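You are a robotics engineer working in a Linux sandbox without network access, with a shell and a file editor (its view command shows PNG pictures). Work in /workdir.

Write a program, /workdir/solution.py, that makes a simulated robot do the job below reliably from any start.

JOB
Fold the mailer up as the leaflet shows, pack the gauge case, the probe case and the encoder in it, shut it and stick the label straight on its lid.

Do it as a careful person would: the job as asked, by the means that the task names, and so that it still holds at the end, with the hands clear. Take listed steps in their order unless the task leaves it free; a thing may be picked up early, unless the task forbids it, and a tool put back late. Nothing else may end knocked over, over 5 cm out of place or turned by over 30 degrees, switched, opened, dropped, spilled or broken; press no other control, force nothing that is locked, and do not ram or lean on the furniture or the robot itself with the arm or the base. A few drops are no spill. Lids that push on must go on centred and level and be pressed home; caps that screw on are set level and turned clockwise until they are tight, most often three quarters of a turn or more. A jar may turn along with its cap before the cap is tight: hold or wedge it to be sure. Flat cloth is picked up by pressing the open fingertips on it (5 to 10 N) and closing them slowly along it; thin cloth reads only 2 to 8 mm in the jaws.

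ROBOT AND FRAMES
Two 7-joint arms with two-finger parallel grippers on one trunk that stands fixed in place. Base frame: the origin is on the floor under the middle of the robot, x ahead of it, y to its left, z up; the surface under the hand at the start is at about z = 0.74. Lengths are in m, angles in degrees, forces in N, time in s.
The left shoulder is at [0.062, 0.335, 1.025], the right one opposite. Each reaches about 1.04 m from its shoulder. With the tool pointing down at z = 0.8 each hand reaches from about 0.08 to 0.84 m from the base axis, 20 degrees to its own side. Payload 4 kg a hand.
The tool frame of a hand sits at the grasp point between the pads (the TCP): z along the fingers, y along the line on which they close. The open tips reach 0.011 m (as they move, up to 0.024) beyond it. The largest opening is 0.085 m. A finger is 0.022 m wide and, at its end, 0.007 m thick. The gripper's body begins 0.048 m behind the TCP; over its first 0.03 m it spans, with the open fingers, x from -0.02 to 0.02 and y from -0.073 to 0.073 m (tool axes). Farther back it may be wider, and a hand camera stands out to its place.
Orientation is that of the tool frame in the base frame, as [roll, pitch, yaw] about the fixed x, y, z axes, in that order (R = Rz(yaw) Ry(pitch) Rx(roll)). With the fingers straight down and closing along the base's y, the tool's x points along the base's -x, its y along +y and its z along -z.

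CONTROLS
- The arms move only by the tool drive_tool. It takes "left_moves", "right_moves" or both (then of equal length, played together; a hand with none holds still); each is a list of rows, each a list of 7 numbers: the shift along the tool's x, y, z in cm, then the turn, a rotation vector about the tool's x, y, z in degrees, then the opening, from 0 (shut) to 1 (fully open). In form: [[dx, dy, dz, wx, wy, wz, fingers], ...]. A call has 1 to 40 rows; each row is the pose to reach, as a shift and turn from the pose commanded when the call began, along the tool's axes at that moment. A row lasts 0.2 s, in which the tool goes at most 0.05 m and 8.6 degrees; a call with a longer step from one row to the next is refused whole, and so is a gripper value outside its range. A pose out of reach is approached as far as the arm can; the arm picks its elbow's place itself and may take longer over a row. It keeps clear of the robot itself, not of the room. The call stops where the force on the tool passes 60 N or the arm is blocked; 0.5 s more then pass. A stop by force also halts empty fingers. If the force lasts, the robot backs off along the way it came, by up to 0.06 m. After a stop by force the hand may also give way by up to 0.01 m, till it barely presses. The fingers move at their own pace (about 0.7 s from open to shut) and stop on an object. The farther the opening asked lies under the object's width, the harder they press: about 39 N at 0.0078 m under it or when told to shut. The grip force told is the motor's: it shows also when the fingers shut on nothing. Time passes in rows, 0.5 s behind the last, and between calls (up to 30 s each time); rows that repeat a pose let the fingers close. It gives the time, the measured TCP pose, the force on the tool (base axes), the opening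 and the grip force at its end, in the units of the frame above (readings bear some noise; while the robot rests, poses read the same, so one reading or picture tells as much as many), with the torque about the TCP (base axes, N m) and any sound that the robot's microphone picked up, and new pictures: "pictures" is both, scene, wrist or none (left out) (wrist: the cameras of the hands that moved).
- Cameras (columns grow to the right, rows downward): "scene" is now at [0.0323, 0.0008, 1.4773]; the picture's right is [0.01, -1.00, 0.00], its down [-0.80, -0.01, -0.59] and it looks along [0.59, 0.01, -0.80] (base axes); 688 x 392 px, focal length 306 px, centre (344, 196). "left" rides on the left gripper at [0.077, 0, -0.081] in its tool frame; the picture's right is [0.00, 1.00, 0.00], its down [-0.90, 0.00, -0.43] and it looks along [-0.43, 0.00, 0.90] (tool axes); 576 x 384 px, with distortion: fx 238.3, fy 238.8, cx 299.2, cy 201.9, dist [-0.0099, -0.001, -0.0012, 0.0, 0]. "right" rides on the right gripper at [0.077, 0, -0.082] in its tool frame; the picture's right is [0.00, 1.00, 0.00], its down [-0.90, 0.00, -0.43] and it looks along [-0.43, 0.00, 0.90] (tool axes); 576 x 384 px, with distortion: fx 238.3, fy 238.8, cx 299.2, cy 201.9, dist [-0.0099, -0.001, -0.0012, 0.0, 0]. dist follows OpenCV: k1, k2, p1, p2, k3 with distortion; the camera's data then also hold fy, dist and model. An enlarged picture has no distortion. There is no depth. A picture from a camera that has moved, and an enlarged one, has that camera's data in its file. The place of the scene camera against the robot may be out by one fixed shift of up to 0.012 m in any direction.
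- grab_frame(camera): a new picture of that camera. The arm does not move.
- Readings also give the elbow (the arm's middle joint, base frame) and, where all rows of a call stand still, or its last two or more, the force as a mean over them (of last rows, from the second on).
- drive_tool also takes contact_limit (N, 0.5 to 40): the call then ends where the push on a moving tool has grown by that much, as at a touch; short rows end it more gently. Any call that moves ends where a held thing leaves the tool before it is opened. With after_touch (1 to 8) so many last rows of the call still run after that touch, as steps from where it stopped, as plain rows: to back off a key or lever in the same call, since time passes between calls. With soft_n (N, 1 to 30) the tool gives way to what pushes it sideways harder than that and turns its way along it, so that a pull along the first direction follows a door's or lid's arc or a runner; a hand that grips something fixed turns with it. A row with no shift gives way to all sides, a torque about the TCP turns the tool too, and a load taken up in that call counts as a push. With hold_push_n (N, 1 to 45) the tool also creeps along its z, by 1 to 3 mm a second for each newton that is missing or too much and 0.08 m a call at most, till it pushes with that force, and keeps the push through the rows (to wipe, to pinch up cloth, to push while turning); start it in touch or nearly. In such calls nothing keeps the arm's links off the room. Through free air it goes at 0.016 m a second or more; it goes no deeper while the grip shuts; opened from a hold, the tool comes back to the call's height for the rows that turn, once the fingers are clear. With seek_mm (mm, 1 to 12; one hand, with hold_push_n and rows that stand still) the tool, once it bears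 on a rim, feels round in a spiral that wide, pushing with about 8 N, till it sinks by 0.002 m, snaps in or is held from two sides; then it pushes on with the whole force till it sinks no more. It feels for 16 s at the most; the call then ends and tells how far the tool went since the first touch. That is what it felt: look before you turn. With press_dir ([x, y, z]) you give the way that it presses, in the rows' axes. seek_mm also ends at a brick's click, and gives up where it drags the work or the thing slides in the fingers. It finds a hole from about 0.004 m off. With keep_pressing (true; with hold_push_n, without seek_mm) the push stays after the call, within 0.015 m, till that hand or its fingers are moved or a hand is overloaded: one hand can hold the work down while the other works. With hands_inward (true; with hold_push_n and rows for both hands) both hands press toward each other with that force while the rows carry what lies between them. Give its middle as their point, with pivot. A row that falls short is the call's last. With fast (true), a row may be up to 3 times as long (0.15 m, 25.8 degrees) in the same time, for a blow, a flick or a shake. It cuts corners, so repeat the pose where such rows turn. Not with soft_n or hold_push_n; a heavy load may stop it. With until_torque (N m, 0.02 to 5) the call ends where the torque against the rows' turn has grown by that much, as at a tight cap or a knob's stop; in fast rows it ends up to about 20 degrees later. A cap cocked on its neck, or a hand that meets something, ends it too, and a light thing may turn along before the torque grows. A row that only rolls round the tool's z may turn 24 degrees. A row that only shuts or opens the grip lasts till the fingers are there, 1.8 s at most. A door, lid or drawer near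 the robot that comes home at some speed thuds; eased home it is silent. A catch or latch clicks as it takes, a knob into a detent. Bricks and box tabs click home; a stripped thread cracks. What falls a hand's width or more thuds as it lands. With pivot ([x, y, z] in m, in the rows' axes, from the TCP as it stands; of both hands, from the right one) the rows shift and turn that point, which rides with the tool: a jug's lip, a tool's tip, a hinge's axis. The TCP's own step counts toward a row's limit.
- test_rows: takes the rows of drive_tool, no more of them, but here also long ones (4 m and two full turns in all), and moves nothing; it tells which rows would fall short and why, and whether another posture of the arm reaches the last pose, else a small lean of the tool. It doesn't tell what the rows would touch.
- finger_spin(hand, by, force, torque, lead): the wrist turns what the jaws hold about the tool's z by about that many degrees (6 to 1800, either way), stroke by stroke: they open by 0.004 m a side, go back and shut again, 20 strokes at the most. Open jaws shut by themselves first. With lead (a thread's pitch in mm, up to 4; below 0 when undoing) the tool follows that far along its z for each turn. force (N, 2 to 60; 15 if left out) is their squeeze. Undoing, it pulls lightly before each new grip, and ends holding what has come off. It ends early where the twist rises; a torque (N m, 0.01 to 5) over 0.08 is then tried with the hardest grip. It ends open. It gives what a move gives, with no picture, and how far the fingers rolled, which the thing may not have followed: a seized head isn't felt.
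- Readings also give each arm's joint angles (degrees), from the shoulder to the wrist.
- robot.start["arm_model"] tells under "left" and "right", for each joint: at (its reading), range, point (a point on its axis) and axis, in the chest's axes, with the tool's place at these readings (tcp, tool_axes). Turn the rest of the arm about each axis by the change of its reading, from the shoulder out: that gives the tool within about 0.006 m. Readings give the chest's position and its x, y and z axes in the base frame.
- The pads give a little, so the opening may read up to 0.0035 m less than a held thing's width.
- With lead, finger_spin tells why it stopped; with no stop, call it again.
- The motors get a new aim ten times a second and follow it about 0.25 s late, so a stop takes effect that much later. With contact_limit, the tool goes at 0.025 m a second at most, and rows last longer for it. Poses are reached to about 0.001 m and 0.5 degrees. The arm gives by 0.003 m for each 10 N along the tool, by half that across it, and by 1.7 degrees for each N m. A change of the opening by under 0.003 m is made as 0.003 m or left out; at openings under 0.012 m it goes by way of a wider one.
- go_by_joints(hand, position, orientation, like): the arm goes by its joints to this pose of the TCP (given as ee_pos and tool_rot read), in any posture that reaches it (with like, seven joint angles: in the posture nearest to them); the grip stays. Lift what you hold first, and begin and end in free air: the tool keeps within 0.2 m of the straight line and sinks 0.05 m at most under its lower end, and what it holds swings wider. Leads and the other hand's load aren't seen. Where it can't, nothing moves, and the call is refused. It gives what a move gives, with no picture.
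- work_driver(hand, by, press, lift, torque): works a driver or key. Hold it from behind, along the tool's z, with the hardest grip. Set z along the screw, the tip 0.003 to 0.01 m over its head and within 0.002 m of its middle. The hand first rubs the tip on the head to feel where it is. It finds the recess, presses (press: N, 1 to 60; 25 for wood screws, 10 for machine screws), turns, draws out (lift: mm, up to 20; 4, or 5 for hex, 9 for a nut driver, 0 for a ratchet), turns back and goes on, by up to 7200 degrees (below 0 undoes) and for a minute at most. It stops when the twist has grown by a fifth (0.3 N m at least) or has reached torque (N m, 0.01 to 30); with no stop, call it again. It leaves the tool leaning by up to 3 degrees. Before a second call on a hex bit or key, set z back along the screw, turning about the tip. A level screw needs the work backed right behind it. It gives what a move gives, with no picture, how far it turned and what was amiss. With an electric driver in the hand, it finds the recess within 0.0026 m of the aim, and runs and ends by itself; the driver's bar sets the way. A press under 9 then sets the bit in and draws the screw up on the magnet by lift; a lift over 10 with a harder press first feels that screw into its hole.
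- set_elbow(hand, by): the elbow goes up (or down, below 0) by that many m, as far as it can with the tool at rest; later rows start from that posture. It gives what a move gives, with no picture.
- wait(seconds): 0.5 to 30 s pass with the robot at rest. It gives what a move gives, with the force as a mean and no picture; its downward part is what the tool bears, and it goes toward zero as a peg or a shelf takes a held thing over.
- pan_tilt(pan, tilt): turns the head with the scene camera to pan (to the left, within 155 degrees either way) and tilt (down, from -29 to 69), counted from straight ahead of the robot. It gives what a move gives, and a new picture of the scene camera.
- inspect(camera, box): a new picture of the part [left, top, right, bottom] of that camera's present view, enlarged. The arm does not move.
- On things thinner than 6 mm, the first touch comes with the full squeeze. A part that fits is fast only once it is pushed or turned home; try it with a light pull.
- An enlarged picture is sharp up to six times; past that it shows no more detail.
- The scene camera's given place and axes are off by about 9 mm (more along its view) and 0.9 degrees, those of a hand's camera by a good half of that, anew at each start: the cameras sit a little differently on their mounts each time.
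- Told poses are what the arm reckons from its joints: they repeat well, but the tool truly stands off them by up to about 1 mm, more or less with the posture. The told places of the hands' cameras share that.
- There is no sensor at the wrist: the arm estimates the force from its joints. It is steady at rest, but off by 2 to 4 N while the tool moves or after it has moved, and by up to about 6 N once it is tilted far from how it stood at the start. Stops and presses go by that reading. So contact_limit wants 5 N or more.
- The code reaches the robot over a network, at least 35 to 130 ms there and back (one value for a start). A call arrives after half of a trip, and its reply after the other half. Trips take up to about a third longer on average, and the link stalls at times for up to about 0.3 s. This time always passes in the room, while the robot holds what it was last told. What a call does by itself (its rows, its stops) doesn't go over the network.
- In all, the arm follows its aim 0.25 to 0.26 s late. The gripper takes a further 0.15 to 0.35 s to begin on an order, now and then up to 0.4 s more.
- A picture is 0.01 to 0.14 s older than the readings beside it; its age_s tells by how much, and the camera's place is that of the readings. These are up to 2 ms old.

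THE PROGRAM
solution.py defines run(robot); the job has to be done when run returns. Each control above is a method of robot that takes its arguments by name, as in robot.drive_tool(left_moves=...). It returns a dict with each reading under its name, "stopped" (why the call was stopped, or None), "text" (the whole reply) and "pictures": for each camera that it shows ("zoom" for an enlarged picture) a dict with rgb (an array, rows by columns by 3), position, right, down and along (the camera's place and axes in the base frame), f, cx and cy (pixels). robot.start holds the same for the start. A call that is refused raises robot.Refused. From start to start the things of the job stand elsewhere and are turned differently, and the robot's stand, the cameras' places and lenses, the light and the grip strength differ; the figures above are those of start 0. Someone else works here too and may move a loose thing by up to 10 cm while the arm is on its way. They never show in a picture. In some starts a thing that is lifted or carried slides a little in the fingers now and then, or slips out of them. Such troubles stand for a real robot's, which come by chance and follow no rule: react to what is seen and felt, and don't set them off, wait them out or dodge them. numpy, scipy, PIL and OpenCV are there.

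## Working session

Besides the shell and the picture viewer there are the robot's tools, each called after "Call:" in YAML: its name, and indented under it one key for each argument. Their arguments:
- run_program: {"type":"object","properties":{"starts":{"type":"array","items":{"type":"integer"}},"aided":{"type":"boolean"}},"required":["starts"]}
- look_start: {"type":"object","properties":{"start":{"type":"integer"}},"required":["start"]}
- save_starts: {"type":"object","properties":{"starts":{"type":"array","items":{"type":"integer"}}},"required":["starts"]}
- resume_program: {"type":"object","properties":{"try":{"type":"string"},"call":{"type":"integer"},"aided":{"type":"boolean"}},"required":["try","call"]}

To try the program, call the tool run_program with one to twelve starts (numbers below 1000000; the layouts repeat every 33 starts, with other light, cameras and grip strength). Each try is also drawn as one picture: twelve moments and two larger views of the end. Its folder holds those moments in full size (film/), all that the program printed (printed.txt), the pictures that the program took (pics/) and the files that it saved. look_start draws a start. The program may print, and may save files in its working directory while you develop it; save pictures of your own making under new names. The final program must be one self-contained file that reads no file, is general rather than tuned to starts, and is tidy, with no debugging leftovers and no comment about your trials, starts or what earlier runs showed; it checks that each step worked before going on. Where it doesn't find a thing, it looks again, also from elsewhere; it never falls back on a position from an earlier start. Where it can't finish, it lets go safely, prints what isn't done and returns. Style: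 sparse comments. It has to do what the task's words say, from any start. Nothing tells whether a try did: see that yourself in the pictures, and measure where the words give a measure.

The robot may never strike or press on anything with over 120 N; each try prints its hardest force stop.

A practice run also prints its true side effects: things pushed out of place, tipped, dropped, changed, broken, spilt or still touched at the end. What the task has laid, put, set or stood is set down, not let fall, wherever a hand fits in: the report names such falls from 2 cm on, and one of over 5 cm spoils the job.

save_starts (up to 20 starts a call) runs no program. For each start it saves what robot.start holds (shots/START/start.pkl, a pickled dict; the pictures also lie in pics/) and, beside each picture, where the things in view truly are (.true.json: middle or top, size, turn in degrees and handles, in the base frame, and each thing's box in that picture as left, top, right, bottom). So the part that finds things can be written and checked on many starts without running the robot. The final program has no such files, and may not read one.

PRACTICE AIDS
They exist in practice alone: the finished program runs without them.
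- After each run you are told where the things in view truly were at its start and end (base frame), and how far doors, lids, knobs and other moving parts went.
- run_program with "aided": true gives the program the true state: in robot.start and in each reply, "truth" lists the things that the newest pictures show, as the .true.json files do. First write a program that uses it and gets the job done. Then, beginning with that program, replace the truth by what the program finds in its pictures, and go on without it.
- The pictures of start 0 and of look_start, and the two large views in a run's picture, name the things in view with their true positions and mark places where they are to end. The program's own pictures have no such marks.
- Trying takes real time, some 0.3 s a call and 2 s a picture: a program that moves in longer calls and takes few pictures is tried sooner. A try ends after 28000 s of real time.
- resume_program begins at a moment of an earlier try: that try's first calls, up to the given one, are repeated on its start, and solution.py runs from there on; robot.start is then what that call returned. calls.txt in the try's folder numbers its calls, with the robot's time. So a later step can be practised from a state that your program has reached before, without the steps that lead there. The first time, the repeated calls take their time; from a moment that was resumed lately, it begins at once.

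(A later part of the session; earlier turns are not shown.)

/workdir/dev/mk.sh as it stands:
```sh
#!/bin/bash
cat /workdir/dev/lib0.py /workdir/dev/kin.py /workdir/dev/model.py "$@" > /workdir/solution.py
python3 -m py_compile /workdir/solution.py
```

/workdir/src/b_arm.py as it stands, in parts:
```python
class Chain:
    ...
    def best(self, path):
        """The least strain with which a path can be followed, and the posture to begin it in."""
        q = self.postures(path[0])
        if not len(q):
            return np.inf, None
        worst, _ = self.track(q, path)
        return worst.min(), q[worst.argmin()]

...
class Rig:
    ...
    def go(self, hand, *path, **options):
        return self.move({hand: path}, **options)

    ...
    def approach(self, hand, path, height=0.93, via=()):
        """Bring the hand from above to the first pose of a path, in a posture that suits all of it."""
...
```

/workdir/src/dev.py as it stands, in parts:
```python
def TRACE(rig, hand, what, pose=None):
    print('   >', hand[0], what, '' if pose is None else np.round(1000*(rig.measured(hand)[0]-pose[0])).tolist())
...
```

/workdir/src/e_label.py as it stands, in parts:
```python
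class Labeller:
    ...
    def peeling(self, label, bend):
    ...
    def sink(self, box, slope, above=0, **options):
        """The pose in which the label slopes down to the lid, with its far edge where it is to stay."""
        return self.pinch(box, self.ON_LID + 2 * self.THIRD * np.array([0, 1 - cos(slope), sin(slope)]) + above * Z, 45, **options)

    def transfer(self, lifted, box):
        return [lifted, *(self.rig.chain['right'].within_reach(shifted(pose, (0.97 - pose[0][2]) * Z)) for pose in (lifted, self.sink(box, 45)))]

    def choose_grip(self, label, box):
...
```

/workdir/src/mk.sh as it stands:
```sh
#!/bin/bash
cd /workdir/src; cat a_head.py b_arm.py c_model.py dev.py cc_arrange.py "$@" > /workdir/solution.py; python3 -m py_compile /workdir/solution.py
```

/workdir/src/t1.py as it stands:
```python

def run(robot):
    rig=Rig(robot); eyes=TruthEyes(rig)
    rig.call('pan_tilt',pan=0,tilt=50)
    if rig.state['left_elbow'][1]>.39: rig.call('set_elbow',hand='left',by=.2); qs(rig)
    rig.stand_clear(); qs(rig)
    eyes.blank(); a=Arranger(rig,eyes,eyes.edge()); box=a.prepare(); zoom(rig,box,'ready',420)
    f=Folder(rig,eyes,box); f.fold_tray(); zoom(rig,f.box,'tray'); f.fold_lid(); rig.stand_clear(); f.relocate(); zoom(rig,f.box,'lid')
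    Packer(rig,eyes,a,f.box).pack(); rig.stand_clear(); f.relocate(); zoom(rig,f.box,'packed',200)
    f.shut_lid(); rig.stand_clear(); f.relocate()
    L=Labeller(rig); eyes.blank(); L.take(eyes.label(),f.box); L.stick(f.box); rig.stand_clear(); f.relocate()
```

```bash
cd /workdir; cat src/cc_arrange.py src/e_label.py src/f_pack.py; cat lg.sh; cat dry.py
```

```text
class Arranger:
    """Slides things out of the way, and the flat blank to where both hands can work on it."""

    CELL, CORNER, SHAPE = 0.005, np.array([0.25, -0.60]), (140, 260)
    ROOM_LEFT = [(0, -150), (-315, -150), (-315, 50), (-270, 80), (-270, 600), (0, 600)]
    ROOM_RIGHT = [(0, -110), (360, -110), (360, 65), (325, 65), (325, 160), (200, 160), (200, 280), (0, 280)]
    FEEDER = [(-60, -50), (60, -50), (60, 92), (-60, 92)]

    def __init__(self, rig, eyes, edge):
        self.rig, self.eyes, self.edge = rig, eyes, edge
        self.cells = self.CORNER + self.CELL * np.moveaxis(np.indices(self.SHAPE), 0, -1)

    def cover(self, outlines):
        mask = np.zeros(self.SHAPE, np.uint8)
        for outline in outlines:
            cv2.fillPoly(mask, [np.round((outline[:, :2] - self.CORNER)[:, ::-1] / self.CELL).astype(np.int32)], 1)
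        return mask

    def barred(self, outlines, thing, place, margin):
        """Where the thing's middle cannot be without coming this near to the outlines."""
        shape = thing.outline(Frame(*self.cells[20, 20], place.yaw), margin)
        return cv2.dilate(self.cover(outlines), self.cover([shape])[:41, :41]) > 0

    def workplace(self, label):
        """The blank's place: clear of the feeder, with its front wall over the table's edge."""
        feeder = self.cover([label.point(self.FEEDER)])
        shoulder = self.rig.chain['right'].shoulder

        def drawback(place):
            x, y, _ = place.origin
            return ((self.cover([place.point(self.ROOM_RIGHT)]) & feeder).sum() / 500 + abs(x - 0.49) + abs(y - 0.035)
                    + 20 * max(0, np.hypot(x - shoulder[0], y - shoulder[1]) - 0.584))

        return min((Frame(self.edge + x, y, -90) for x in np.linspace(0.055, 0.12, 14) for y in np.linspace(0.01, 0.08, 15)), key=drawback)

    def way_out(self, thing, places, solid, needed, farthest=0.82, apart=12):
        """The cost and the course of a slide to a place that is within easy reach and outside the needed room."""
        place = places[thing]
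        others = [other.outline(places[other]) for other in places if other is not thing]
        x, y = self.cells[..., 0], self.cells[..., 1]
        leftmost = max(0.415, *(spot.origin[1] for spot in places.values()))
        off = (x < self.edge + 0.045) | (x > max(self.edge + 0.46, place.origin[0] + 0.01)) | (y > leftmost + 0.005)
        price = 1.0 + 10 * self.barred(solid + others, thing, place, 14) + 300 * (self.barred(solid + others, thing, place, 2) | off)
        taken = self.barred(solid + needed, thing, place, 10) | self.barred(others, thing, place, apart) | off
        cost = np.where(taken | (x > farthest) | (y < 0.1), 1e5, 30 * self.barred(others, thing, place, 35) + 300 * np.maximum(x - 0.66, 0))
        cross = cv2.getStructuringElement(cv2.MORPH_CROSS, (3, 3))
        for _ in range(120):
            cost = np.minimum(cost, np.minimum(cv2.erode(cost, cross) + price, cv2.erode(cost, None) + 1.41 * price))
        course = [tuple(np.round((place.origin[:2] - self.CORNER) / self.CELL).astype(int))]
        while True:
            row, column = course[-1]
            lowest = min(((row + i, column + j) for i in (0, -1, 1) for j in (0, -1, 1)), key=lambda cell: cost[cell])
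            if lowest == course[-1]:
                return cost[course[0]], [place.origin[:2], *(self.cells[cell] for cell in course[:0:-3][::-1])]
            course.append(lowest)

    def slide(self, course):
        """Move a thing along the table with a fingertip on its top."""
        rig, chain = self.rig, self.rig.chain['left']
        yaw = heading(course[0] - chain.shoulder[:2]) - 90
        camera = X if max(course[0][1], course[-1][1]) > 0.33 else -X
        for tilt in (10, -10, 25, 35, 45):
            path = [Frame(*spot, yaw).tip((0, 0, Thing.HEIGHT + 4 * abs(sin(tilt))), lean(0, -tilt, camera)) for spot in course]
            above = shifted(path[0], -0.05 * path[0][1][:, 2])
            if chain.best([above, *path])[0] < 2:
                break
        rig.approach('left', [above, *path], 0.88)
        rig.go('left', path[0], step=0.015)
        depth = rig.press('left', 9, 0.007)
        rig.go('left', *(shifted(pose, depth) for pose in path), dwell=1)
        rig.go('left', shifted(path[-1], 0.004 * Z), chain.within_reach(shifted(path[-1], 0.06 * Z)), step=0.015)

    def clear(self, box, goal):
        """Slide one thing out of the way of the blank and the hands; returns whether it did."""
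        places = self.eyes.things(THINGS)
        solid = [box.point(panel) for panel in FLAT]
        swept = [box.toward(goal, part).point(panel) for panel in FLAT for part in np.linspace(0, 1, 13)]
        needed = [goal.point(self.ROOM_LEFT), *swept]
        room = self.cover(needed)
        ways = [self.way_out(thing, places, solid, needed) for thing in THINGS if (room & self.cover([thing.outline(places[thing], 2)])).any()]
        TRACE(self.rig, 'left', [(round(c), np.round(w[0], 3).tolist(), np.round(w[-1], 3).tolist()) for c, w in ways])
        for most in (500, 2500):
            courses = [course for cost, course in ways if cost < most]
            if courses:
                self.slide(max(courses, key=lambda course: course[-1][1]))
                return True
        return False

    def drag(self, box, goal):
        """Slide the blank toward its goal under a fingertip of each hand."""
        rig, swing = self.rig, wrap(goal.yaw - box.yaw)
        part = 1 / np.ceil(abs(swing) / 62 + 1e-6)
        far = max(np.linalg.norm(box.local(goal.origin)), 2.5 * abs(swing))
        way = [box.toward(goal, t) for t in np.linspace(0, part * (1.1 + 3 / far), 9)]
        pairs = [((-140, 0), (140, 0)), ((0, 200), (0, -30))]
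        spots = max(pairs + [pair[::-1] for pair in pairs], key=lambda pair: unit(np.subtract(*way[4].point(pair)))[1])
        paths = {hand: [Frame(*step.point(spot)[:2], wrap(step.yaw - way[4].yaw) - 90).tip((0, 0, 4), lean(10 * side, 0, Y))
                        for step in way] for (side, hand), spot in zip(HAND.items(), spots)}
        for hand, path in paths.items():
            rig.approach(hand, [shifted(path[0], 0.04 * Z), *path], 0.88)
        rig.move({hand: path[:1] for hand, path in paths.items()}, step=0.015)
        depth = {hand: rig.press(hand, 11, 0.010) for hand in paths}
        rig.move({hand: [shifted(pose, depth[hand]) for pose in path] for hand, path in paths.items()}, step=0.015, swing=4, dwell=1)
        rig.move({hand: [shifted(path[-1], lift * Z) for lift in (0.004, 0.05)] for hand, path in paths.items()}, step=0.012)

    def prepare(self):
        """Returns the blank's place once it is ready for folding."""
        goal = self.workplace(self.eyes.label())
        for _ in range(14):
            self.rig.stand_clear()
            box = self.eyes.blank()
            TRACE(self.rig, 'box', (np.round(box.origin[:2], 3), round(box.yaw, 1), np.round(goal.origin[:2], 3)))
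            if self.clear(box, goal):
                continue
            if box.near(goal, 7, 2):
                return box
            self.drag(box, goal)
        raise Failed('the blank could not be brought into place')


class Labeller:
    """Peels the label off its feeder by the front right corner and sticks it on the lid."""

    THIRD = 100 / 3
    ON_FEEDER = np.array([0.0, 0.0, 75.0])
    ON_LID = np.array([20.0, 0.0, 76.0])

    def __init__(self, rig):
        self.rig = rig
        self.skew, self.camera = 0, 1

    def pinch(self, frame, middle, bend, roll=0, gap=0.0, back=0, clear=0):
        """The pose that holds the corner bent up, its fold line placed as for a label with this middle."""
        along = np.array([-sin(self.skew), cos(self.skew), 0])
        tip = np.array([5.5 + 11 * cos(self.skew), -10.5 - 11 * sin(self.skew), gap / 2 - clear]) - back * along
        R = turn(Y, -roll) @ turn(X, -bend)
        return frame.tip(middle + (X - Y) * self.THIRD / 2 + R @ tip, R @ aim(along, self.camera * np.cross(along, Z)), gap)

    def peeling(self, label, bend):
        def scoop(risen, **options):
            lag = np.array([0, cos(bend) - cos(risen), sin(risen) - sin(bend)]) * self.THIRD
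            return self.pinch(label, self.ON_FEEDER + lag, bend, gap=40, **options)

        entry = [scoop(0, back=60, clear=7), scoop(0, clear=7)]
        take = [*(scoop(risen) for risen in np.linspace(0, bend, 6)),
                *(self.pinch(label, self.ON_FEEDER, bend, gap=gap) for gap in (32, 24, 16, 8, 0))]
        peel = [self.pinch(label, self.ON_FEEDER + (0, y, z), bend, roll) for y, z, roll in
                ((0, 1, 10), (0, 3, 20), (1, 12, 20), (5, 30, 15), (5, 60, 5), (0, 110, 0))]
        return entry, take, peel

    def sink(self, box, slope, above=0, **options):
        """The pose in which the label slopes down to the lid, with its far edge where it is to stay."""
        return self.pinch(box, self.ON_LID + 2 * self.THIRD * np.array([0, 1 - cos(slope), sin(slope)]) + above * Z, 45, **options)

    def transfer(self, lifted, box):
        return [lifted, *(self.rig.chain['right'].within_reach(shifted(pose, (0.97 - pose[0][2]) * Z)) for pose in (lifted, self.sink(box, 45)))]

    def choose_grip(self, label, box):
        chain, options = self.rig.chain['right'], []
        for bend, self.skew in ((45, 0), (58, 0), (45, 30), (58, 30), (70, 0), (70, 30)):
            for self.camera in (1, -1):
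                entry, take, peel = self.peeling(label, bend)
                taking, laying = [*entry, take[-1], peel[1], peel[-1]], [self.sink(box, 45), self.sink(box, 0)]
                apart = max(chain.best(taking)[0], chain.best(laying)[0]) + 3
                options.append((min(chain.best(taking + self.transfer(peel[-1], box) + laying)[0], apart), self.skew, self.camera, bend))
            if min(options)[0] < 1.5:
                break
        TRACE(self.rig, 'right', np.round(min(options), 1))
        _, self.skew, self.camera, bend = min(options)
        return bend

    def take(self, label, box):
        rig = self.rig
        entry, take, peel = self.peeling(label, self.choose_grip(label, box))
        rig.approach('right', entry + take + peel, 0.92)
        rig.go('right', entry[1], step=0.015); lab(rig, 'in', label)
        rig.go('right', *take[:6], step=0.005); lab(rig, 'scooped', label)
        rig.go('right', *take[6:], dwell=4); lab(rig, 'shut', label)
        for p in peel: rig.go('right', p, step=0.008, swing=4); lab(rig, 'peel', label)

    def stick(self, box):
        rig = self.rig
        lay = [self.sink(box, 45, 30), self.sink(box, 45, 5), *(self.sink(box, slope) for slope in (45, 36, 27, 18, 9, 1))]
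        rig.approach('right', lay, 1.0); lab(rig, 'above', box); zoom(rig, box, 'above', 130, (20, 0, 100))
        rig.go('right', *lay[1:], step=0.006); lab(rig, 'laid', box)
        axes = lean(-22, 0, -X)
        spots = [self.ON_LID + (self.THIRD * x + 10, self.THIRD * y, 4) for x, y in
                 ((0, 1), (-1, 1), (-1, 0), (-1, -1), (0, 0), (1, 1), (1, 0), (0, -1), (1, -1))]
        rig.approach('left', [box.tip(spots[0] + 40 * Z, axes), box.tip(spots[3], axes), box.tip(spots[5], axes)], 0.92)
        for number, spot in enumerate(spots):
            rig.go('left', box.tip(spot + 12 * Z, axes), box.tip(spot, axes), step=0.015)
            rig.press('left', 10, 0.014); print('   ', np.round(rig.force('left')), tipnow(rig, box, 'left'))
            if number == 4:
                zoom(rig, box, 'held', 130, (20, 0, 80))
                rig.go('right', *(self.sink(box, 1, gap=gap) for gap in (6, 12, 18)), dwell=3); lab(rig, 'open', box)
                rig.go('right', self.sink(box, 1, gap=18, back=35), step=0.005); lab(rig, 'out', box)
                rig.go('right', shifted(self.sink(box, 1, gap=18, back=60), box.axes @ (0.15, 0, 0.06)))
                zoom(rig, box, 'free', 130, (20, 0, 80))
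            rig.go('left', box.tip(spot + 12 * Z, axes), step=0.008)
        rig.go('left', box.tip(spots[-1] + (-220, 0, 120), axes)); lab(rig, 'done', box); zoom(rig, box, 'done', 130, (20, 0, 80))


class Packer:
    """Puts the things into the mailer with the left hand."""

    LEAN = 15
    GATE = (-240, -52)
    ROOM = [(0, -150), (-215, -150), (-215, 600), (0, 600)]

    def __init__(self, rig, eyes, arranger, box):
        self.rig, self.eyes, self.arranger, self.box = rig, eyes, arranger, box

    def holding(self, frame, gap, at=(0, 0, 0), turned=np.eye(3)):
        """The pose that holds a thing which lies along the frame's Y, with the middle of its underside here."""
        return frame.tip(at + turned @ (0, 0, 7), turned @ lean(0, -self.LEAN, -Y), gap)

    def grasp(self, thing, frame):
        return [self.holding(frame, thing.width + 28, at) for at in ((0, -12, 45), (0, 0, 0))]

    def carry(self, thing, frame):
        """The way, low over the table, to the mailer's side."""
        gate = Frame(*self.box.point(self.GATE)[:2], self.box.yaw)
        twist = wrap(frame.yaw - gate.yaw - 70) + 70
        frames = [Frame(*frame.toward(gate, t).origin[:2], frame.yaw - t * twist) for t in np.linspace(0, 1, 5)]
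        return [shifted(self.holding(frame, thing.width, (0, 0, 28)), grip=(thing.width - 8) / 85) for frame in frames]

    def entry(self, thing):
        """The way in under the tuck flap and down to the thing's place."""
        rests = 3.5 + thing.width / 2 * abs(sin(thing.tilt))
        keys = [(-200, -52, 105, 4, 0), (-110, -52, 112, 8, 0), (0, -50, 112, 12, 0), (0, -8, 98, 12, 0), (0, 0, 72, 12, 0),
                (thing.slot * 0.3, 3, 45, 6, 0.6), (thing.slot * 0.9, 4, rests + 14, 0, 1), (thing.slot, 4, rests, 0, 1)]
        return [shifted(self.holding(self.box, thing.width, (x, y, z), turn(Y, tilt * thing.tilt) @ turn(X, pitch)),
                        grip=(thing.width - 8) / 85) for x, y, z, pitch, tilt in keys]

    def choose_end(self, thing, places):
        """The frame in which to take a thing, or None if it has to be slid to a better place first."""
        place, cover, chain = places[thing], self.arranger.cover, self.rig.chain['left']
        others = cover([other.outline(places[other]) for other in places if other is not thing])
        if ((cover([place.point(rectangle(40, thing.width + 60))]) & others).any()
                or (cover([thing.outline(place)]) & cover([self.box.point(self.ROOM)])).any()):
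            return None
        frames = [Frame(*place.origin[:2], place.yaw + turned) for turned in (-90, 90)]
        frames = [frame for frame in frames if frame.point((0, -135))[1] < max(0.47, place.origin[1] + 0.05)]
        costs = [chain.best([*self.grasp(thing, frame), *self.carry(thing, frame), *self.entry(thing)])[0] for frame in frames]
        TRACE(self.rig, 'left', np.round(costs, 1))
        return frames[np.argmin(costs)] if min(costs) < 5 else None

    def held(self, thing):
        return abs(self.rig.gap('left') - thing.width) < 4

    def take(self, thing, frame):
        rig, (above, around), way = self.rig, self.grasp(thing, frame), self.carry(thing, frame)
        rig.approach('left', [above, around, *way, *self.entry(thing)], 0.90)
        if not rig.go('left', around, step=0.015, contact_limit=10):
            rig.go('left', shifted(self.holding(frame, thing.width), grip=way[0][2]), dwell=4)
            TRACE(rig, 'left', f"gap {rig.gap('left')}")
            if self.held(thing):
                rig.go('left', *way, step=0.02)
                if self.held(thing):
                    return True
                rig.go('left', shifted(rig.aimed['left'], -0.022 * Z), step=0.01, contact_limit=8)
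        rig.grip('left', 1.0, 3)
        return False

    def stow(self, thing):
        rig, way, loose = self.rig, self.entry(thing), (thing.width + 7) / 85
        rig.go('left', *way[:3], step=0.025)
        for pose in way[3:]:
            s = rig.go('left', pose, step=0.012, contact_limit=12); print('   ', bool(s), np.round(rig.force('left')), tipnow(rig, self.box, 'left'), rig.gap('left'))
        held = self.held(thing)
        rig.grip('left', loose, 3)
        rig.go('left', shifted(way[-2], 0.004 * Z, loose), step=0.008)
        rig.go('left', *(shifted(pose, grip=loose) for pose in way[-3::-1]), step=0.025)
        return held

    def pack(self):
        for number, thing in enumerate(THINGS):
            for _ in range(6):
                self.rig.stand_clear('left')
                places = self.eyes.things(THINGS[number:])
                frame = self.choose_end(thing, places)
                if frame is None:
                    self.arranger.slide(self.arranger.way_out(thing, places, [], [self.box.point(self.ROOM)], 0.62, 35)[1])
                elif self.take(thing, frame) and self.stow(thing):
                    break
            else:
                raise Failed(f'the {thing.name} could not be packed')
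#!/bin/bash
# lg.sh run start [from] : compact log
grep -v "> . direct\|> . by joints\|> . None" runs/$1_start$2/log.txt | sed 's/np.float64//g; s/array//g; s/  */ /g; s/, /,/g; s/\.0\b//g' | cut -c1-${4:-170} | tail -n +${3:-1}
"""Dry run: fake robot with ideal tracking, to check reach/strain without the simulator."""
import traceback,sys,pickle,numpy as np,importlib.util
from scipy.spatial.transform import Rotation
spec=importlib.util.spec_from_file_location('s','/workdir/solution.py'); S=importlib.util.module_from_spec(spec); spec.loader.exec_module(S)
class Fake:
    class Refused(Exception): pass
    def __init__(s,n=9):
        s.start=pickle.load(open(f'/workdir/shots/{n}/start.pkl','rb')); s.st=dict(s.start); s.ch={h:S.Chain(s.start,h) for h in('left','right')}; s.t=0; s.worst=0
        s.q={h:np.radians([s.start[h+'_joint angles']]) for h in s.ch}
        s.p={h:(np.array(s.start[h+'_ee_pos']),Rotation.from_euler('xyz',s.start[h+'_tool_rot'],degrees=True).as_matrix()) for h in s.ch}
    def rep(s):
        for h in s.ch:
            s.st[h+'_ee_pos']=s.p[h][0].tolist(); s.st[h+'_tool_rot']=Rotation.from_matrix(s.p[h][1]).as_euler('xyz',degrees=True).tolist(); s.st[h+'_joint angles']=np.degrees(s.q[h][0]).tolist()
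        s.st.update(time=s.t,stopped=None,text=''); return dict(s.st)
    def drive_tool(s,**k):
        n=0
        for h in s.ch:
            rows=k.get(h+'_moves')
            if not rows: continue
            p0,R0=s.p[h]; n=len(rows)
            for r in rows:
                s.p[h]=(p0+R0@np.array(r[:3])/100,R0@Rotation.from_rotvec(r[3:6],degrees=True).as_matrix())
                s.q[h],miss,el=s.ch[h].solve(s.q[h],s.p[h],3); c=s.ch[h].strain(s.q[h],el)[0]
                if c>4 or miss[0]>.003: print(f'      ! {h} strain {c:.1f} miss {miss[0]:.3f}',np.round(s.p[h][0],3),np.round(np.degrees(s.q[h][0])))
            s.st[h+'_finger_gap']=rows[-1][6]*.085
        s.t+=n*.2+.6; return s.rep()
    def go_by_joints(s,hand,position,orientation,like):
        s.q[hand]=np.radians([like]); s.p[hand]=(np.array(position),Rotation.from_euler('xyz',orientation,degrees=True).as_matrix()); s.t+=10; return s.rep()
def setup(x=.531,y=.016,yaw=-89,n=9):
    S.look=lambda *a,**k:{}; S.ang=S.peek=S.lab=S.zoom=lambda *a,**k:{}; S.qs=lambda *a:None; S.Folder.relocate=lambda s:None
    S.Rig.press=lambda s,h,n,deepest=0:np.zeros(3)
    r=Fake(n); rig=S.Rig(r); return r,rig,S.Folder(rig,None,S.Frame(x,y,yaw))
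def cloud(gap):
    """gripper corner points in tool frame, mm"""
    g=gap/2; t=S.tip_reach(gap); P=[]
    def ring(x0,x1,y,d): P.extend((x,s*yy,24-d) for x in np.linspace(x0,x1,5) for s in(-1,1) for yy in (y,y/2))
    ring(-11,11,g+6.5,24-t); ring(-11,11,g+12,31-t); ring(-11,11,g+12,55-t); ring(-18,18,g+33,75-t); ring(-20,20,62+gap/12,90); ring(-20,20,50,110)
    for d in(110,125,141): ring(65,97,13,d); ring(-55,0,25,d)
    for d in(165,193): ring(-45,77,48,d)
    for d in range(130,340,30): P.extend((46*np.cos(a),46*np.sin(a),24-d) for a in np.arange(0,6.3,.5))
    return np.array(P)
LOG=[]
_d=Fake.drive_tool
def logged(s,**k):
    for h in s.ch:
        p0,R0=s.p[h]
        for r in k.get(h+'_moves') or []: LOG.append((h+':'+next((f.name for f in traceback.extract_stack()[::-1] if f.name not in('logged','call','move','go','travel','approach','grip','stroke','<genexpr>')),''),p0+R0@np.array(r[:3])/100,R0@Rotation.from_rotvec(r[3:6],degrees=True).as_matrix(),r[6]*85))
    return _d(s,**k)
Fake.drive_tool=logged
```

```bash
cd /workdir; python3 - <<'E'
import re
p='src/e_label.py'; s=open(p).read()
old=s[s.index("    def choose_grip"):s.index("        rig.go('right', entry[1], step=0.015); lab")]
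new='''    def choose_grip(self, label, box):
        """Settle how to hold the corner; returns its bend and the way on to the lid, if one posture serves for both."""
        chain, options = self.rig.chain['right'], []
        for bend, self.skew in ((45, 0), (58, 0), (45, 30), (58, 30), (70, 0), (70, 30)):
            for self.camera in (1, -1):
                entry, take, peel = self.peeling(label, bend)
                taking, laying = [*entry, take[-1], peel[1], peel[-1]], [self.sink(box, 45), self.sink(box, 0)]
                onward = self.transfer(peel[-1], box) + laying
                options += [(chain.best(taking + onward)[0], self.skew, self.camera, bend, onward),
                            (max(chain.best(taking)[0], chain.best(laying)[0]) + 3, self.skew, self.camera, bend, [])]
            if min(option[0] for option in options) < 1.5:
                break
        cost, self.skew, self.camera, bend, onward = min(options, key=lambda option: option[0])
        TRACE(self.rig, 'right', (round(cost, 1), self.skew, self.camera, bend, len(onward)))
        return bend, onward

    def take(self, label, box):
        rig = self.rig
        bend, onward = self.choose_grip(label, box)
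        entry, take, peel = self.peeling(label, bend)
        rig.approach('right', entry + take + peel + onward, 0.92)
'''
s=s.replace(old,new).replace("rig.approach('right', lay, 1.0); lab","rig.approach('right', lay, 0.97); lab")
open(p,'w').write(s)
E
src/mk.sh d_fold.py e_label.py f_pack.py t1.py
```

```text
(no output)
```

Call:
run_program:
  starts: [6,17]
  aided: true

```text
start 6: the program ran to its end; ended at 894 s after 493 calls; force stops 0; side effects: none; picture: runs/060_start6/film.png
truly, at the start (base frame, m): mailer middle [0.596, -0.049, 0.741], turned -107.0 degrees; gauge case middle [0.506, 0.299, 0.748], turned -20.0 degrees; mailer inside top [0.6, -0.05, 0.743], turned -107.0 degrees; probe case middle [0.723, 0.468, 0.748], turned -101.0 degrees; encoder middle [0.712, 0.332, 0.748], turned 137.0 degrees; label middle [0.63, -0.369, 0.815], turned -81.0 degrees; mailer right outer wall middle [0.553, -0.189, 0.741], turned to -0.0 degrees (shut 90.0, open 0.0); mailer right front ear middle [0.458, -0.148, 0.741], turned to -0.0 degrees (shut 90.0, open 0.0); mailer right wall top middle [0.541, -0.228, 0.741], turned to 0.0 degrees (shut 90.0, open 0.0); mailer front wall middle [0.497, -0.018, 0.741], turned to 0.0 degrees (shut 90.0, open 0.0); mailer right inner wall middle [0.529, -0.266, 0.741], turned to 0.0 degrees (shut 90.0, open 0.0); mailer right back ear middle [0.654, -0.209, 0.741], turned to 0.0 degrees (shut 90.0, open 0.0); mailer back wall middle [0.696, -0.08, 0.741], turned to -0.0 degrees (shut 90.0, open 0.0); mailer left front ear middle [0.538, 0.11, 0.741], turned to -0.0 degrees (shut 90.0, open 0.0); mailer left inner wall middle [0.664, 0.168, 0.741], turned to 0.0 degrees (shut 90.0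, open 0.0); mailer left outer wall middle [0.64, 0.09, 0.741], turned to -0.0 degrees (shut 90.0, open 0.0)
truly, at the end (base frame, m): mailer middle [0.501, 0.029, 0.741], turned -93.0 degrees; mailer inside top [0.505, 0.029, 0.743], turned -93.0 degrees; encoder middle [0.507, 0.022, 0.751], turned -3.0 degrees; label middle [0.501, 0.009, 0.816], turned -93.0 degrees; mailer left wall top middle [0.507, 0.134, 0.817], turned to 77.2 degrees (shut 90.0, open 0.0); mailer left front ear middle [0.47, 0.136, 0.778], turned to 89.6 degrees (shut 90.0, open 0.0); mailer left outer wall middle [0.507, 0.137, 0.779], turned to 89.8 degrees (shut 90.0, open 0.0); mailer left lid wing middle [0.507, 0.124, 0.786], turned to 93.3 degrees (shut 90.0, open 0.0); mailer left inner wall middle [0.507, 0.13, 0.781], turned to 102.1 degrees (shut 90.0, open 0.0); label feeder middle [0.663, -0.364, 0.777], turned -81.0 degrees; mailer right wall top middle [0.495, -0.076, 0.817], turned to 80.1 degrees (shut 90.0, open 0.0); mailer right outer wall middle [0.495, -0.079, 0.779], turned to 89.7 degrees (shut 90.0, open 0.0); mailer right inner wall middle [0.495, -0.072, 0.781], turned to 99.3 degrees (shut 90.0, open 0.0); mailer right lid wing middle [0.496, -0.067, 0.786], turned to 92.6 degrees (shut 90.0, open 0.0); mailer lid middle [0.501, 0.029, 0.814], turned to 91.1 degrees (shut 90.0, open 0.0)
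truly, parts that move: mailer right outer wall turns from 90 (shut) to 0 (open) degrees: -0 at the start, -0 to 90.3 on the way, 89.7 at the end; mailer right front ear turns from 90 (shut) to 0 (open) degrees: -0 at the start, -76.5 to 170.6 on the way, 89.6 at the end; mailer right wall top turns from 90 (shut) to 0 (open) degrees: 0 at the start, 0 to 80.3 on the way, 80.1 at the end; mailer front wall turns from 90 (shut) to 0 (open) degrees: 0 at the start, -1 to 161 on the way, 89.4 at the end; mailer right inner wall turns from 90 (shut) to 0 (open) degrees: 0 at the start, -0.1 to 109.4 on the way, 99.3 at the end; mailer right back ear turns from 90 (shut) to 0 (open) degrees: 0 at the start, -78.8 to 165.4 on the way, 89.6 at the end; mailer back wall turns from 90 (shut) to 0 (open) degrees: -0 at the start, -0 to 162 on the way, 90.9 at the end; mailer left front ear turns from 90 (shut) to 0 (open) degrees: -0 at the start, -76.5 to 170.1 on the way, 89.6 at the end

start 17: the program crashed; ended at 683 s after 418 calls; force stops 0; side effects: pk mailer flap is still touched; picture: runs/060_start17/film.png
truly, at the start (base frame, m): mailer middle [0.566, -0.121, 0.741], turned 30.0 degrees; gauge case middle [0.706, 0.352, 0.748], turned -38.0 degrees; mailer inside top [0.564, -0.118, 0.743], turned 30.0 degrees; probe case middle [0.532, 0.289, 0.748], turned -167.0 degrees; encoder middle [0.753, 0.114, 0.748], turned -154.0 degrees; label middle [0.511, -0.48, 0.815], turned -125.0 degrees; mailer left outer wall middle [0.439, -0.195, 0.741], turned to 0.0 degrees (shut 90.0, open 0.0); mailer left front ear middle [0.501, -0.278, 0.741], turned to -0.0 degrees (shut 90.0, open 0.0); mailer tuck flap middle [0.412, 0.143, 0.741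], turned to -0.0 degrees (shut 90.0, open 0.0); mailer left wall top middle [0.404, -0.215, 0.741], turned to 0.0 degrees (shut 90.0, open 0.0); mailer front wall middle [0.618, -0.211, 0.741], turned to 0.0 degrees (shut 90.0, open 0.0); mailer right lid wing middle [0.57, 0.121, 0.741], turned to 0.0 degrees (shut 90.0, open 0.0); mailer left inner wall middle [0.369, -0.235, 0.741], turned to 0.0 degrees (shut 90.0, open 0.0); mailer left back ear middle [0.397, -0.1, 0.741], turned to 0.0 degrees (shut 90.0, open 0.0); mailer lid middle [0.462, 0.057, 0.741], turned to 0.0 degrees (shut 90.0, open 0.0); mailer back wall middle [0.513, -0.031, 0.741], turned to -0.0 degrees (shut 90.0, open 0.0)
truly, at the end (base frame, m): mailer middle [0.383, -0.058, 0.742], turned -73.0 degrees; gauge case middle [0.705, 0.414, 0.748], turned -38.0 degrees; mailer inside top [0.387, -0.057, 0.743], turned -73.0 degrees; probe case middle [0.465, 0.394, 0.748], turned -167.0 degrees; encoder middle [0.595, 0.373, 0.748], turned -166.0 degrees; label middle [0.511, -0.48, 0.815], turned -125.0 degrees; mailer lid middle [0.458, -0.035, 0.881], turned to -0.2 degrees (shut 90.0, open 0.0); mailer tuck flap middle [0.464, -0.033, 0.98], turned to 4.5 degrees (shut 90.0, open 0.0); mailer left lid wing middle [0.411, 0.079, 0.883], turned to 25.5 degrees (shut 90.0, open 0.0); mailer right lid wing middle [0.495, -0.155, 0.882], turned to -0.2 degrees (shut 90.0, open 0.0); mailer back wall middle [0.45, -0.037, 0.779], turned to 85.1 degrees (shut 90.0, open 0.0); mailer left inner wall middle [0.347, 0.059, 0.819], turned to 69.3 degrees (shut 90.0, open 0.0); mailer right inner wall middle [0.419, -0.175, 0.819], turned to 69.1 degrees (shut 90.0, open 0.0); mailer left wall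 top middle [0.337, 0.092, 0.802], turned to 39.8 degrees (shut 90.0, open 0.0); mailer right back ear middle [0.452, -0.15, 0.78], turned to 83.8 degrees (shut 90.0, open 0.0); mailer left back ear middle [0.39, 0.056, 0.78], turned to 87.2 degrees (shut 90.0, open 0.0)
truly, parts that move: mailer left outer wall turns from 90 (shut) to 0 (open) degrees: 0 at the start, 0 to 90.4 on the way, 50 at the end; mailer left front ear turns from 90 (shut) to 0 (open) degrees: -0 at the start, -77.1 to 171.2 on the way, 87.1 at the end; mailer tuck flap turns from 90 (shut) to 0 (open) degrees: -0 at the start, -0 to 4.5 on the way, 4.5 at the end; mailer left wall top turns from 90 (shut) to 0 (open) degrees: 0 at the start, 0 to 69.6 on the way, 39.8 at the end; mailer front wall turns from 90 (shut) to 0 (open) degrees: 0 at the start, 0 to 161.3 on the way, 73.7 at the end; mailer right lid wing turns from 90 (shut) to 0 (open) degrees: 0 at the start, -0.3 to 0.7 on the way, -0.2 at the end; mailer left inner wall turns from 90 (shut) to 0 (open) degrees: 0 at the start, -0.1 to 121.9 on the way, 69.3 at the end; mailer left back ear turns from 90 (shut) to 0 (open) degrees: 0 at the start, -78.8 to 170 on the way, 87.2 at the end
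Traceback (most recent call last):
  File "solution.py", line 1156, in run
    f=Folder(rig,eyes,box); f.fold_tray(); zoom(rig,f.box,'tray'); f.fold_lid(); rig.stand_clear(); f.relocate(); zoom(rig,f.box,'lid')
                                                                   ~~~~~~~~~~^^
  File "solution.py", line 971, in fold_lid
    self.hold('left', -25, 0, lean(-5, -20, -Y), height=0.96)
    ~~~~~~~~~^^^^^^^^^^^^^^^^^^^^^^^^^^^^^^^^^^^^^^^^^^^^^^^^
  File "solution.py", line 663, in hold
    rig.approach(hand, path, height)
    ~~~~~~~~~~~~^^^^^^^^^^^^^^^^^^^^
  File "solution.py", line 252, in approach
    return self.travel(hand, *route, path[0])
           ~~~~~~~~~~~^^^^^^^^^^^^^^^^^^^^^^^
  File "solution.py", line 297, in travel
    raise Failed(f'the {hand} arm did not get through ({stopped})')
<run_path>.Failed: the left arm did not get through (None)
```

```bash
cd /workdir; grep -n -A22 "^  up " runs/060_start6/log.txt | sed 's/np.float64//g; s/  */ /g; s/, /,/g; s/\.0\b//g' | grep -v "direct\|None$" | cut -c1-150; echo ======; grep -n -A22 "^  up " runs/060_start17/log.txt | sed 's/np.float64//g; s/  */ /g; s/, /,/g; s/\.0\b//g' | grep -v "direct\|None$" | cut -c1-150
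```

```text
62: up t374 L[-2,4,24] R[-2,-1,6] [0.504,0.032] -93 bw=87 riw=56 rwt=42
63- over t378 L[-2,3,23] R[-5,1,14] [0.504,0.032] -93 bw=86 riw=99 rwt=74
64-0 [106.5,1.5,17.8] 9.5 [-6,-3,11] [90.1,70.8,109.3]
65-0 [106.5,1.6,17.4] 9.5 [-7,-4,17] [90.1,74.5,105.7]
66- > s click,click 
67-1 [106.4,2,15.1] 9.5 [-6,-3,21] [90.2,80.3,100]
68- latch [106.4,2,15.1] t383 L[-1,3,23] R[-6,-3,21] [0.504,0.032] -93 bw=87 riw=100 rwt=80
69- roll_side t388 L[-2,3,23] [0.504,0.032] -93 riw=99 rwt=80
70- > r by joints 0 0 
71- > r travel missed [-1,-1,-12]
72- hold t414 R[-5,-3,27] [0.503,0.031] -93 lid=-2 riw=99 rwt=80
73- > l by joints 0 0 
74- pried t437 R[-5,-4,27] [0.503,0.03] -92 liw=59 low=7 lwt=12 riw=99 rwt=80
75- pry_side t439 R[-5,-3,27] [0.503,0.03] -92 liw=27 lid=-2 riw=99 rwt=80
76- > l by joints 1 1.2 
77: up t464 L[1,3,8] R[-4,-3,27] [0.503,0.031] -92 liw=61 lwt=35 riw=99
78- over t468 R[-5,-3,27] [0.503,0.031] -92 liw=121 lwt=55 riw=99
79-0 [-104.6,-0.1,12.1] 10.3 [-1,1,2] [90.4,57.7,121.3]
80-0 [-105.3,0.3,11.2] 9.1 [-0,0,7] [90.3,60.3,119.4]
81-1 [-105.1,0.7,8.5] 9.1 [2,0,9] [90.3,60.7,119]
82-2 [-105.3,0.8,7.9] 9.5 [1,1,16] [90.3,61.5,118.2]
83-3 [-105.3,0.8,7] 9.5 [1,-0,20] [89.9,73.6,106.5]
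84- > s click,click 
85-4 [-105.1,0.8,5.9] 9.5 [1,0,27] [89.7,80.3,100]
86- latch [-105.1,0.8,5.9] t478 L[1,0,27] R[-4,-3,27] [0.504,0.031] -92 liw=100 lwt=80 riw=99 rwt=80
87- roll_side t483 R[-4,-3,27] [0.504,0.031] -92 liw=100 lwt=79 riw=99 rwt=80
88- tray t483 R[-4,-3,27] [0.504,0.031] -92 liw=100 lwt=79 riw=99 rwt=80
89- > l by joints 0.6 1.5 
90- > l travel missed [-3,2,-12]
91- pinched 2.7 t497 R[-4,-3,27] [0.504,0.031] -92 liw=100 lwt=79 riw=99 rwt=80
92- bent 3 t501 R[-4,-2,27] [0.504,0.031] -92 llw=104 lwt=79 riw=99 rwt=80
93- bend_wing t506 R[-4,-3,27] [0.504,0.031] -92 liw=100 llw=55 riw=99 rwt=80
95- pinch 7.6 t518 R[-4,-2,27] [0.504,0.031] -92 llw=172 lwt=79 riw=99 rwt=80
96- crease_wing t520 R[-4,-2,27] [0.504,0.031] -92 liw=101 llw=94 lid=-3 riw=99 rwt=80
97- > l by joints 0 0.3 
98- hold t540 L[-1,1,28] [0.503,0.031] -92 liw=101 lwt=79 lid=-3 riw=99 rwt=80
99- > r by joints 0.2 0.3 
======
82: up t507 L[-1,2,29] R[0,-3,5] [0.437,0.038] -90 bw=83 fw=86 riw=67 rwt=28
83- > r stopped in row 12 (right hand): the held thing left the tool; the commanded pose is now the measured one [-0,0,1]
84- over t512 [0.437,0.036] -91 bw=83 fw=86 riw=121 rwt=54
85-0 [104.4,-0.6,13.3] 10.8 [1,-1,-2] [90.1,54.7,119.3]
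86-0 [103.8,-0.2,10.9] 11.299999999999999 [2,-1,4] [90.3,57.7,120.4]
87-1 [103.8,-0.7,8.6] 11.299999999999999 [1,-2,8] [90.3,58.3,119.8]
88-2 [103.8,-0.6,8.1] 11.299999999999999 [2,-1,14] [90.2,60.1,118.1]
89-3 [103.9,-0.5,7.3] 11.299999999999999 [2,-2,20] [89.9,69.3,109.2]
90-4 [103.9,-0.5,7.1] 11.299999999999999 [2,-2,27] [89.9,69.4,109.1]
91- > r stopped in row 3 (right hand): the held thing left the tool; the commanded pose is now the measured one [5,5,19]
92-5 [104,-0.9,8.1] 10.8 [1,-1,4] [89.9,68.3,110.4]
93-6 [103.8,-0.7,7.7] 10.8 [-0,-1,11] [89.9,68.8,109.8]
94-7 [103.7,-0.6,7.3] 10.8 [-1,-3,19] [89.9,69.4,109.2]
95-8 [103.7,-0.6,7.2] 10.8 [0,-2,25] [89.9,69.5,109.1]
96-9 [103.7,-0.5,7.1] 11.299999999999999 [0,-2,32] [89.8,69.5,109]
97-10 [103.5,-0.4,6.9] 11.299999999999999 [0,-4,40] [89.8,69.6,108.9]
98-p0 [103.7,-0.5,6.9] 11.299999999999999 [0,-4,41] [89.9,69.6,109]
99-p1 [103.7,-0.5,6.9] 11.299999999999999 [1,-3,45] [89.9,69.6,109.1]
100-p2 [103.7,-0.4,6.9] 10.8 [2,-4,52] [89.9,69.6,109.1]
101-p3 [103.8,-0.4,6.9] 10.8 [1,-4,56] [89.9,69.6,109.2]
102- latch [103.8,-0.4,6.9] t533 R[1,-4,56] [0.437,0.039] -91 bw=84 fw=86 riw=109 rwt=70
103- roll_side t537 L[0,-3,2] [0.436,0.03] -91 bw=83 fw=86 riw=70 row=51 rwt=39
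104- > r by joints 0.1 0.1 
--
112: up t602 L[0,3,4] R[-2,-5,30] [0.437,0.026] -91 bw=83 fw=86 liw=74 lwt=23 row=50
113- > l stopped in row 12 (left hand): the held thing left the tool; the commanded pose is now the measured one [1,-1,2]
114- over t606 [0.437,0.027] -91 bw=83 fw=86 liw=122 lwt=53 row=50
115-0 [-104.3,1.2,13.5] 10.8 [2,2,0] [90.4,57,121.2]
116-0 [-104.4,0.9,12.1] 9.9 [3,2,5] [90.3,59.3,119.8]
117- > l stopped in row 3 (left hand): the held thing left the tool; the commanded pose is now the measured one [2,-1,3]
118-1 [-103.9,1.1,8.6] 12.4 [2,0,2] [90.3,58.4,119.8]
119-2 [-103.8,1.3,8.1] 11.299999999999999 [3,-0,10] [90.3,58.9,119.2]
120-3 [-103.8,1.4,7.2] 11.299999999999999 [3,-1,15] [90.1,63.6,114.8]
121-4 [-104,1.5,6.9] 11.299999999999999 [2,-0,23] [90,68.7,109.7]
122-5 [-103.9,1.6,6.6] 11.299999999999999 [2,-1,30] [89.9,69.4,109]
123-6 [-104,1.6,6.5] 11.299999999999999 [2,-0,38] [89.9,69.6,108.9]
124-p0 [-104.1,1.5,6.4] 11.299999999999999 [2,0,36] [89.9,69.5,109.1]
125-p1 [-104.2,1.6,6.4] 10.8 [3,0,47] [89.9,69.5,109.2]
126-p2 [-104.3,1.9,6.4] 10.8 [4,-1,50] [89.9,69.5,109.3]
127-p3 [-103.9,2.1,6.1] 10.8 [-0,-0,52] [89.9,69.5,109.3]
128- latch [-103.9,2.1,6.1] t623 L[0,0,52] [0.437,0.025] -91 bw=84 fw=86 liw=109 lwt=70 riw=69 row=50 rwt=39
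129- roll_side t627 [0.435,0.034] -90 bw=83 fw=86 liw=70 low=51 lwt=38 riw=69 row=49 rwt=39
130- tray t627 [0.435,0.034] -90 bw=83 fw=86 liw=70 low=51 lwt=38 riw=69 row=49 rwt=39
131- > l by joints 1.1 1.4 
132- > l travel missed [-4,1,-26]
133- pinched 2.8 t639 [0.435,0.034] -90 fw=86 liw=70 lwt=38 riw=69 row=49 rwt=39
134- bent 2.8 t642 [0.448,0.021] -79 bw=82 fw=75 lfe=101 liw=71 lwt=40 lid=7 riw=69 row=49
```

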